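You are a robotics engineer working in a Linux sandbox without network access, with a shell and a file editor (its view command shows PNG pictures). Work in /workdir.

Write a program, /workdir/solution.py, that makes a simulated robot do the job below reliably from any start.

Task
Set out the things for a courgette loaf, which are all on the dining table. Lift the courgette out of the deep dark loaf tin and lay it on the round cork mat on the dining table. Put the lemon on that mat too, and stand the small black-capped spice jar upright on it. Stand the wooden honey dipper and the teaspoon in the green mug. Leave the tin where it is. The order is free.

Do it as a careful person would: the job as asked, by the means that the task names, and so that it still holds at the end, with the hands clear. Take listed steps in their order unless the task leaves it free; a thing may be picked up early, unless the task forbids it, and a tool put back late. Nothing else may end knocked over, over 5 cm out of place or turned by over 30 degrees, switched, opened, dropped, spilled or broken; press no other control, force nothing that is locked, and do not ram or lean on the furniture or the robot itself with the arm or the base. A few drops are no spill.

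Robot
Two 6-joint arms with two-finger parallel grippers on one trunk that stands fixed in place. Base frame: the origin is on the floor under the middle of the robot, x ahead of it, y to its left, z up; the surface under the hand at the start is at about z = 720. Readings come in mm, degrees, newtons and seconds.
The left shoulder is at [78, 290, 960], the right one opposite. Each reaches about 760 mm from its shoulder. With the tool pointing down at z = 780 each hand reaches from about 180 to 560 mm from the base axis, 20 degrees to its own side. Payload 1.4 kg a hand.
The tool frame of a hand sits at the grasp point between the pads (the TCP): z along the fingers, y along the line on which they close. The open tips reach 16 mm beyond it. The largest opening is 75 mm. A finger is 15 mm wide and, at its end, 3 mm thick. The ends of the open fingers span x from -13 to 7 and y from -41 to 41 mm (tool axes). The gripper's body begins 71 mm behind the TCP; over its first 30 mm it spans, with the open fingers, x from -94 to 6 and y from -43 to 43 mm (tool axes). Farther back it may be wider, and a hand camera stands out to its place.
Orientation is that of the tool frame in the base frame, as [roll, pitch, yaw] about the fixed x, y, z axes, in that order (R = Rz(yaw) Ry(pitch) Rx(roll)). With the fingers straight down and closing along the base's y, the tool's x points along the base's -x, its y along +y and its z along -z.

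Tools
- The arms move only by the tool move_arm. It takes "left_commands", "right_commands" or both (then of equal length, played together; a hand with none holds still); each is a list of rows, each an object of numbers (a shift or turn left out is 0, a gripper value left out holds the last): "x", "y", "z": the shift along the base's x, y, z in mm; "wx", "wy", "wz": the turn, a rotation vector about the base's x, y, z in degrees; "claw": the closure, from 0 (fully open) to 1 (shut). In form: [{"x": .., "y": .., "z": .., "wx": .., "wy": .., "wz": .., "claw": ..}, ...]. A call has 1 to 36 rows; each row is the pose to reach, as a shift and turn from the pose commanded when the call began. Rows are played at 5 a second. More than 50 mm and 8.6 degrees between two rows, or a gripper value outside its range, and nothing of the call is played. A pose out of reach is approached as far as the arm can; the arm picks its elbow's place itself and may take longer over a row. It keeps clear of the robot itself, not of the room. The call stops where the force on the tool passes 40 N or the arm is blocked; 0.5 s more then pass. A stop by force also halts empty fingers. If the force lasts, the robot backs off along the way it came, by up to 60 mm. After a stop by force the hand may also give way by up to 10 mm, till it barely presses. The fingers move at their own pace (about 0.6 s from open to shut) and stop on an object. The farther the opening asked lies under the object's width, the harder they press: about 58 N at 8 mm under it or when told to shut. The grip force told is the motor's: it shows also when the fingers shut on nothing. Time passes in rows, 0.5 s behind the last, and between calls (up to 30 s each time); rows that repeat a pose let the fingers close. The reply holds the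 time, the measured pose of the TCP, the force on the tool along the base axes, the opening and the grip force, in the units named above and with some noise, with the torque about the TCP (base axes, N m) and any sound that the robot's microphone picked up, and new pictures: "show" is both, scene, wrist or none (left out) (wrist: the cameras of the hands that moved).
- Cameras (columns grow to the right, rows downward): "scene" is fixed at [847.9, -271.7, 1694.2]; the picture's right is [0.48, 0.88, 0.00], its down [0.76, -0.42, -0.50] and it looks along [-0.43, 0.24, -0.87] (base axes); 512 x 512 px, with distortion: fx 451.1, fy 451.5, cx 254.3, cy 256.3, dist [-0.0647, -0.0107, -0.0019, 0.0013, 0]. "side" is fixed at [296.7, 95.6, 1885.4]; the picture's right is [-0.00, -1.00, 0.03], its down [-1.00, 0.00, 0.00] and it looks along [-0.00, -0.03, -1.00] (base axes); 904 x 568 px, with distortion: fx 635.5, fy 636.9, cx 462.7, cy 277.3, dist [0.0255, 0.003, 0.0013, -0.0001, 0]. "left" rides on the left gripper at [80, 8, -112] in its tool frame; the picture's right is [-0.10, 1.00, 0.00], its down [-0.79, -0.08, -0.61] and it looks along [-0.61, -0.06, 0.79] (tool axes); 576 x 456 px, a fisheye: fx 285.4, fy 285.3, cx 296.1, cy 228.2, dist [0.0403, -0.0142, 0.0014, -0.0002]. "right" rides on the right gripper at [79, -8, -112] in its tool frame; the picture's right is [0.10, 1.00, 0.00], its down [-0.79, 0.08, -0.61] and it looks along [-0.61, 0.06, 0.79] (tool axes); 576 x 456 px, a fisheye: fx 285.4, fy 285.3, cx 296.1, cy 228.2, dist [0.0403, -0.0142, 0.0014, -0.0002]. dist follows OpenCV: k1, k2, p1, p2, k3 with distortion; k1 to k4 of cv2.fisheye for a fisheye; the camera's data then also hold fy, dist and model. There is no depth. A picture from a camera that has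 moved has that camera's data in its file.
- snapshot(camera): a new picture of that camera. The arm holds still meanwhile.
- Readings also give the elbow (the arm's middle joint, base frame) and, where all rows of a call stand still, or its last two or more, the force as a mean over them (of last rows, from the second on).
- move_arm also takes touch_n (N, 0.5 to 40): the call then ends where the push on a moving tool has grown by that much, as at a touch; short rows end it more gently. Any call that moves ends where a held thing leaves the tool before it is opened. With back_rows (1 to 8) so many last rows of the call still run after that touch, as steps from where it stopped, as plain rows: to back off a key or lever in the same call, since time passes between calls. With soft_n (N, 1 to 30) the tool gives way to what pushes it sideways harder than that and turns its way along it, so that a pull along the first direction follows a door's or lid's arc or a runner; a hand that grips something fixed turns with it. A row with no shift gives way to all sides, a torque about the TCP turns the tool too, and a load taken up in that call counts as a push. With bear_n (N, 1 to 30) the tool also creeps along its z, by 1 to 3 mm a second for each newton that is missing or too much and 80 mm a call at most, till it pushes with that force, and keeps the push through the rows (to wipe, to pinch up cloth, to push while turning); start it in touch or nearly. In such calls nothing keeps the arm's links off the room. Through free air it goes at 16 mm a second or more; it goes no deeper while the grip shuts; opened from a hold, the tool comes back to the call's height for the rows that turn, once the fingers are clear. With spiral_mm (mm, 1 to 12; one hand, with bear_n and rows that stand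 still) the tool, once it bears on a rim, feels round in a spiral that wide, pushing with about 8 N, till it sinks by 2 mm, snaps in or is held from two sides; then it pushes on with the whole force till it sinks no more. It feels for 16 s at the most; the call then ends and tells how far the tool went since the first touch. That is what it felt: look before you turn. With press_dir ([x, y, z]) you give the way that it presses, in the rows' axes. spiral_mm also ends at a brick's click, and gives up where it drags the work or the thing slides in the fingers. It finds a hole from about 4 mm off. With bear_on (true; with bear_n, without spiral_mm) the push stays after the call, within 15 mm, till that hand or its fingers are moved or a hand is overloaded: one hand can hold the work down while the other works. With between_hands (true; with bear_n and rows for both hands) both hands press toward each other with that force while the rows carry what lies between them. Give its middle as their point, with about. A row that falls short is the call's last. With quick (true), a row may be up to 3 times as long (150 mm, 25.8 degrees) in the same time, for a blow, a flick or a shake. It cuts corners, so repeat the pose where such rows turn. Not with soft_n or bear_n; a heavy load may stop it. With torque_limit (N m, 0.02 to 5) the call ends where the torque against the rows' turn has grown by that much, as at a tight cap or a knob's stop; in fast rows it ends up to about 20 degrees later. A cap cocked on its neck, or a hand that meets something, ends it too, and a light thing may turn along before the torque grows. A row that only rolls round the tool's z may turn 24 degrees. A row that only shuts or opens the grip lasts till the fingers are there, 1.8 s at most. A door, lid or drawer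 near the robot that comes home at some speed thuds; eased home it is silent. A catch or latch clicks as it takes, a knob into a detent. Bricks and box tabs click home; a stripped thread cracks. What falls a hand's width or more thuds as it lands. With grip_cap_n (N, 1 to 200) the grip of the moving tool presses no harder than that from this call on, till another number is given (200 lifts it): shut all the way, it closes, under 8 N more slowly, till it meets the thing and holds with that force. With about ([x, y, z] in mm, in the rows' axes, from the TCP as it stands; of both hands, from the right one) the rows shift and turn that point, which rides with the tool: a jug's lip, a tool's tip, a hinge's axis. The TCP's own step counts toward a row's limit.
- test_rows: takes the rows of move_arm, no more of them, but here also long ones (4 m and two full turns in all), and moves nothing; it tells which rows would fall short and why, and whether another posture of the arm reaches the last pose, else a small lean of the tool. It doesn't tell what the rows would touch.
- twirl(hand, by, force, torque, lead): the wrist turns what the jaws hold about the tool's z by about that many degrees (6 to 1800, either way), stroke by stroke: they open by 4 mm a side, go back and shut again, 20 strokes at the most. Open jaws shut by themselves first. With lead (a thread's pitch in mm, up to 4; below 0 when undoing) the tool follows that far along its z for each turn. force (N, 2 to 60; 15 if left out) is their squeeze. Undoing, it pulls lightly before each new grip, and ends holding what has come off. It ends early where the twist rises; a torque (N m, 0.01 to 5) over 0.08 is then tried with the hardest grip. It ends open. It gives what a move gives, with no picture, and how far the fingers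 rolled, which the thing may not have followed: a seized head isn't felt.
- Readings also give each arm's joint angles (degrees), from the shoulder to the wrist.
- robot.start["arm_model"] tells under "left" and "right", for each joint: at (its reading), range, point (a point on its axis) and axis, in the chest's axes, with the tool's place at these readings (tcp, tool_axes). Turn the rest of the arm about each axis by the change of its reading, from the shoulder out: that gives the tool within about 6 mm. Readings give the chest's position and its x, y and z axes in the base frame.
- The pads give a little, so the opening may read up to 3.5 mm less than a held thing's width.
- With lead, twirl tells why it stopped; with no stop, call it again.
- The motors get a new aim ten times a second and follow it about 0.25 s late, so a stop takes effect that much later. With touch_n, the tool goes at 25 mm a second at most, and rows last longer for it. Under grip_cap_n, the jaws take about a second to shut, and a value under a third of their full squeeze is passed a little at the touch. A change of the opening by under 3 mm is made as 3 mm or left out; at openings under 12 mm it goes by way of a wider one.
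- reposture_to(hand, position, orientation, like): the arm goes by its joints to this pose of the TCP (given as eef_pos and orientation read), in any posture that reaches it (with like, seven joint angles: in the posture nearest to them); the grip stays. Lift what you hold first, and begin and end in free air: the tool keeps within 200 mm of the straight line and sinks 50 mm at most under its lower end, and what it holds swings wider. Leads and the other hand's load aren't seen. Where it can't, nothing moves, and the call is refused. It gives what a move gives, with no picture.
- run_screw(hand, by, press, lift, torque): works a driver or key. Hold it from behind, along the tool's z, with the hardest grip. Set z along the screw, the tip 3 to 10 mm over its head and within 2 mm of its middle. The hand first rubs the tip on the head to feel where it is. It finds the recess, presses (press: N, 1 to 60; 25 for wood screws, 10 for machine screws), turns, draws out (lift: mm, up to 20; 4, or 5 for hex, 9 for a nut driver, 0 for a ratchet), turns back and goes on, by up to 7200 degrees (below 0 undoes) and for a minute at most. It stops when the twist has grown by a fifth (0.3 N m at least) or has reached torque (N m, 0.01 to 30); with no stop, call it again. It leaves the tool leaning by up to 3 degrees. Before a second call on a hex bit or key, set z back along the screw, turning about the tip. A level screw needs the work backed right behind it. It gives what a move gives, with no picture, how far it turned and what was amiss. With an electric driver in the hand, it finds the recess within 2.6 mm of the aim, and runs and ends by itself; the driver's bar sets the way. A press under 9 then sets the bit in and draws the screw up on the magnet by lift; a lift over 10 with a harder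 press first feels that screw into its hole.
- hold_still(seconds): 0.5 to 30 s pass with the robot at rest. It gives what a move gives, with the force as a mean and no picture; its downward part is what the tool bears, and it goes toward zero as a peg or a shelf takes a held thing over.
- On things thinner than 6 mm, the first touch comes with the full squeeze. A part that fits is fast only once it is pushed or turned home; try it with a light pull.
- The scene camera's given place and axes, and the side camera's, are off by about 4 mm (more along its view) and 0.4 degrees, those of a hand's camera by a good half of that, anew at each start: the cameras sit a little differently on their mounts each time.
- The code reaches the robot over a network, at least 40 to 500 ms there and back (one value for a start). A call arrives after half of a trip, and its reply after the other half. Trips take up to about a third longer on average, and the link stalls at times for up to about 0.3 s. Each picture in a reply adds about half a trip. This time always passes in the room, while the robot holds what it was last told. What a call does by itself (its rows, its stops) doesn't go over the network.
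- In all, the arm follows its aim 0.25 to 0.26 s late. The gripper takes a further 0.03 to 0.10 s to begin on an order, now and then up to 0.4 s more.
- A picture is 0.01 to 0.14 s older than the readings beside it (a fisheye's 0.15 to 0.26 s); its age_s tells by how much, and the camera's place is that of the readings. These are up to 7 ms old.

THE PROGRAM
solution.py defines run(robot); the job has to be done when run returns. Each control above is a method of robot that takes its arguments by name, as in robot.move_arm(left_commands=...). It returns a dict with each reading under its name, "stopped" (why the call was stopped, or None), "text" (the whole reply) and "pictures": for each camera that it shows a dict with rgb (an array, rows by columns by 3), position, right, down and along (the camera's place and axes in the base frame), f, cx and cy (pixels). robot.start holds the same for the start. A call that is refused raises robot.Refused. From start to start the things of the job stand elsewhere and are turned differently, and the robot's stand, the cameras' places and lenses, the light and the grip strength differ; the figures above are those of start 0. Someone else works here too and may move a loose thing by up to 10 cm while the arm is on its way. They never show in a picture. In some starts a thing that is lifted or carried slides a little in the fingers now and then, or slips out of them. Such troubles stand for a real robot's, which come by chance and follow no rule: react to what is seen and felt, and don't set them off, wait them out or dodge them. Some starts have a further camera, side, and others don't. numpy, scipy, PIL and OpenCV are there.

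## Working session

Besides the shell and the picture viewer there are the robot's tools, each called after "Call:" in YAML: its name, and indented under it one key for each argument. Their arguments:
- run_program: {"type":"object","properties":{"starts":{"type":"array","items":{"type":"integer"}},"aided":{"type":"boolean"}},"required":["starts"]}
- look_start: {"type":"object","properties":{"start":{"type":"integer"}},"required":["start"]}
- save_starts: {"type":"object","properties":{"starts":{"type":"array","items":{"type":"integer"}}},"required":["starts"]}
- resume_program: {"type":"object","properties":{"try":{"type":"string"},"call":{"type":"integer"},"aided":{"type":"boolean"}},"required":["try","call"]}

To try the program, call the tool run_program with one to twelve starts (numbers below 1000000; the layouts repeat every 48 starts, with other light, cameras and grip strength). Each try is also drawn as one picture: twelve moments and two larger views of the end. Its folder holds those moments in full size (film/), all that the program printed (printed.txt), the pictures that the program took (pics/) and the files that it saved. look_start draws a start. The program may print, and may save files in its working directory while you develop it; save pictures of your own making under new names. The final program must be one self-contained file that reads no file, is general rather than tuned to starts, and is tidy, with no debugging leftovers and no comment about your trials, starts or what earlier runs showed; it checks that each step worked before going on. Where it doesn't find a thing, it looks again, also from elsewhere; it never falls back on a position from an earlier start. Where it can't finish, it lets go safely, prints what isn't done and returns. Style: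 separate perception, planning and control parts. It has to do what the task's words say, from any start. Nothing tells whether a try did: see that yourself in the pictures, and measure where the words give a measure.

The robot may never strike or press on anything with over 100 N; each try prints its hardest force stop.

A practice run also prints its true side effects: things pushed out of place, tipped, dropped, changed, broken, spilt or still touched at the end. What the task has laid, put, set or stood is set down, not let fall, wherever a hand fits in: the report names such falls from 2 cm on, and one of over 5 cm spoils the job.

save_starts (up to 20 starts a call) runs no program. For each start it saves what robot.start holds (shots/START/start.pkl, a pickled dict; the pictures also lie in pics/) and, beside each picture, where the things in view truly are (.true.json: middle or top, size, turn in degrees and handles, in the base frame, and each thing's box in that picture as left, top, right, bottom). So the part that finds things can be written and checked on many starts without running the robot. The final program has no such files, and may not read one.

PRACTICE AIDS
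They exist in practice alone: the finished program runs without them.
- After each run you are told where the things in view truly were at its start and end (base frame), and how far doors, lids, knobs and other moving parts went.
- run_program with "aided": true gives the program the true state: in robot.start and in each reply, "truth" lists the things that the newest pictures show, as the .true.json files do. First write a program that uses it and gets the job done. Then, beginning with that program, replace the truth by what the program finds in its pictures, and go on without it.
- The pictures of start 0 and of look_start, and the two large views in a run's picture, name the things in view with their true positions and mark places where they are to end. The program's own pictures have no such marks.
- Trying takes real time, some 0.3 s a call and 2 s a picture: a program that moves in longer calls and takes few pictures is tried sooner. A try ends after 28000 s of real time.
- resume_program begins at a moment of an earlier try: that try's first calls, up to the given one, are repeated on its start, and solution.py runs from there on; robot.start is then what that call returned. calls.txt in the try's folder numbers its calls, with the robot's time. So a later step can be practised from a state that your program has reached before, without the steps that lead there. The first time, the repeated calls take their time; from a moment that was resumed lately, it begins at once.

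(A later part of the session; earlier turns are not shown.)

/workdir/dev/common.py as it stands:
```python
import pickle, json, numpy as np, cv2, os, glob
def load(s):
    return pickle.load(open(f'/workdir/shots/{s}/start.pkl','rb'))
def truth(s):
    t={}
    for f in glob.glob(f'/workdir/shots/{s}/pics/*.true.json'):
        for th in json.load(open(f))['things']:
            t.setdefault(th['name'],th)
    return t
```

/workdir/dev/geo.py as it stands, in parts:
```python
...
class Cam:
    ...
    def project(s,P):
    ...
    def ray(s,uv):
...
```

View /workdir/dev/a.png

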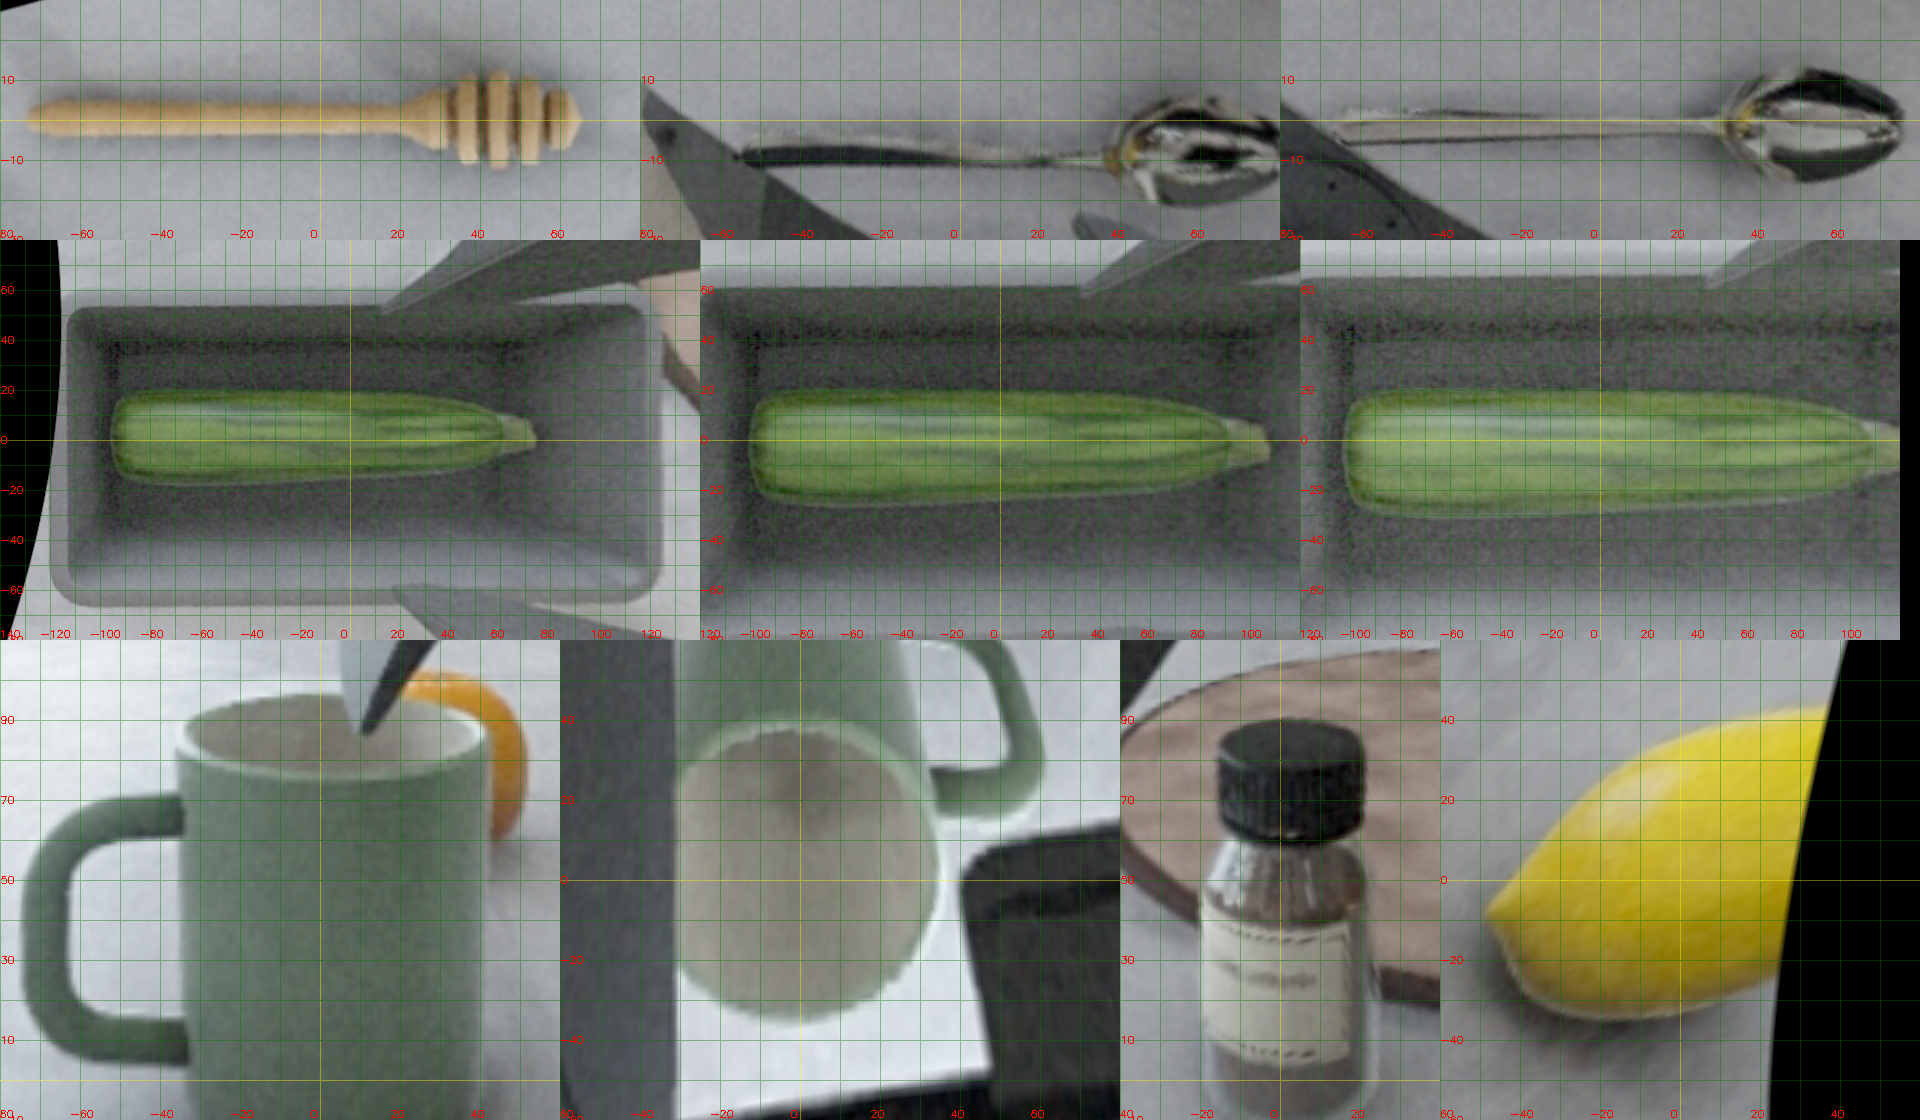

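```bash
cd /workdir/dev
cat > t9.py <<'EOF'
from common import *; from reg import *
import itertools
out=[]
for s,c in ((0,'side'),(10,'scene'),(5,'side'),(9,'scene')):
    cam=Cam(load(s)['pictures'][c]); im=(255*(cam.rgb[:,:,::-1]/255.)**.6).astype(np.uint8).copy()
    V=np.array(list(itertools.product((-120,120),(-420,420),(843,893))),float)
    for a,b in itertools.combinations(V,2):
        if (a!=b).sum()==1:
            cv2.polylines(im,[np.rint(cam.project(np.linspace(a,b,20))).astype(np.int32)],False,(0,255,0),1)
    out.append(np.pad(im,((0,568-im.shape[0]),(0,0),(0,0))))
cv2.imwrite('a.png',np.vstack([np.hstack(out[:2]),np.hstack(out[2:])]))
EOF
python3 t9.py
```

```text
(no output)
```

View /workdir/dev/a.png

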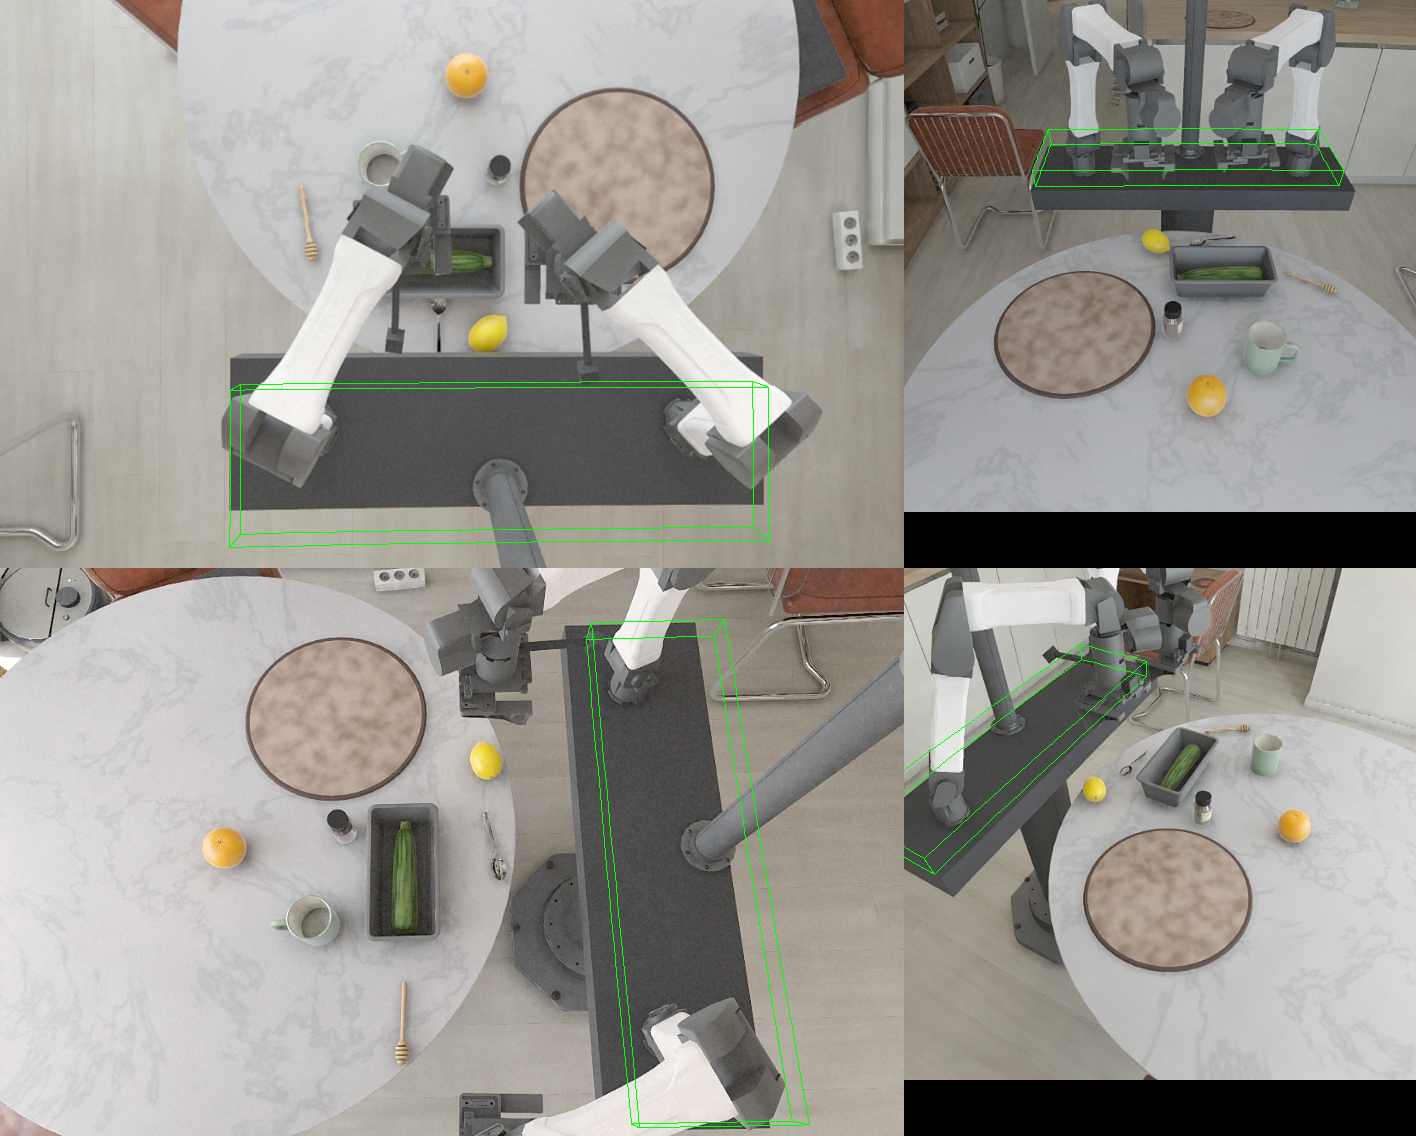

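```bash
cd /workdir/dev; python3 -c "
from common import *; from reg import *
np.set_printoptions(precision=1,suppress=True)
def tri(obs):
    A=0;b=0
    for s,c,uv in obs:
        cam=Cam(load(s)['pictures'][c]); d=cam.ray(np.array(uv,float)); M=np.eye(3)-np.outer(d,d); A=A+M; b=b+M@cam.pos
    return np.linalg.solve(A,b)
print(tri([(0,'side',(762,357)),(10,'scene',(128,190)),(9,'scene',(47,306)),(5,'side',(566,58))]))
print(tri([(0,'side',(230,358)),(10,'scene',(450,191))]))
print(tri([(10,'scene',(130,210)),(9,'scene',(50,327)),(0,'side',(757,352))]))
print(tri([(0,'side',(763,503)),(5,'side',(695,54))]))
"

```

```text
[ 166.4 -418.7  869.3]
[165.1 438.4 855.1]
[ 166.8 -429.5  808. ]
[ -55.1 -398.1  917.6]
```

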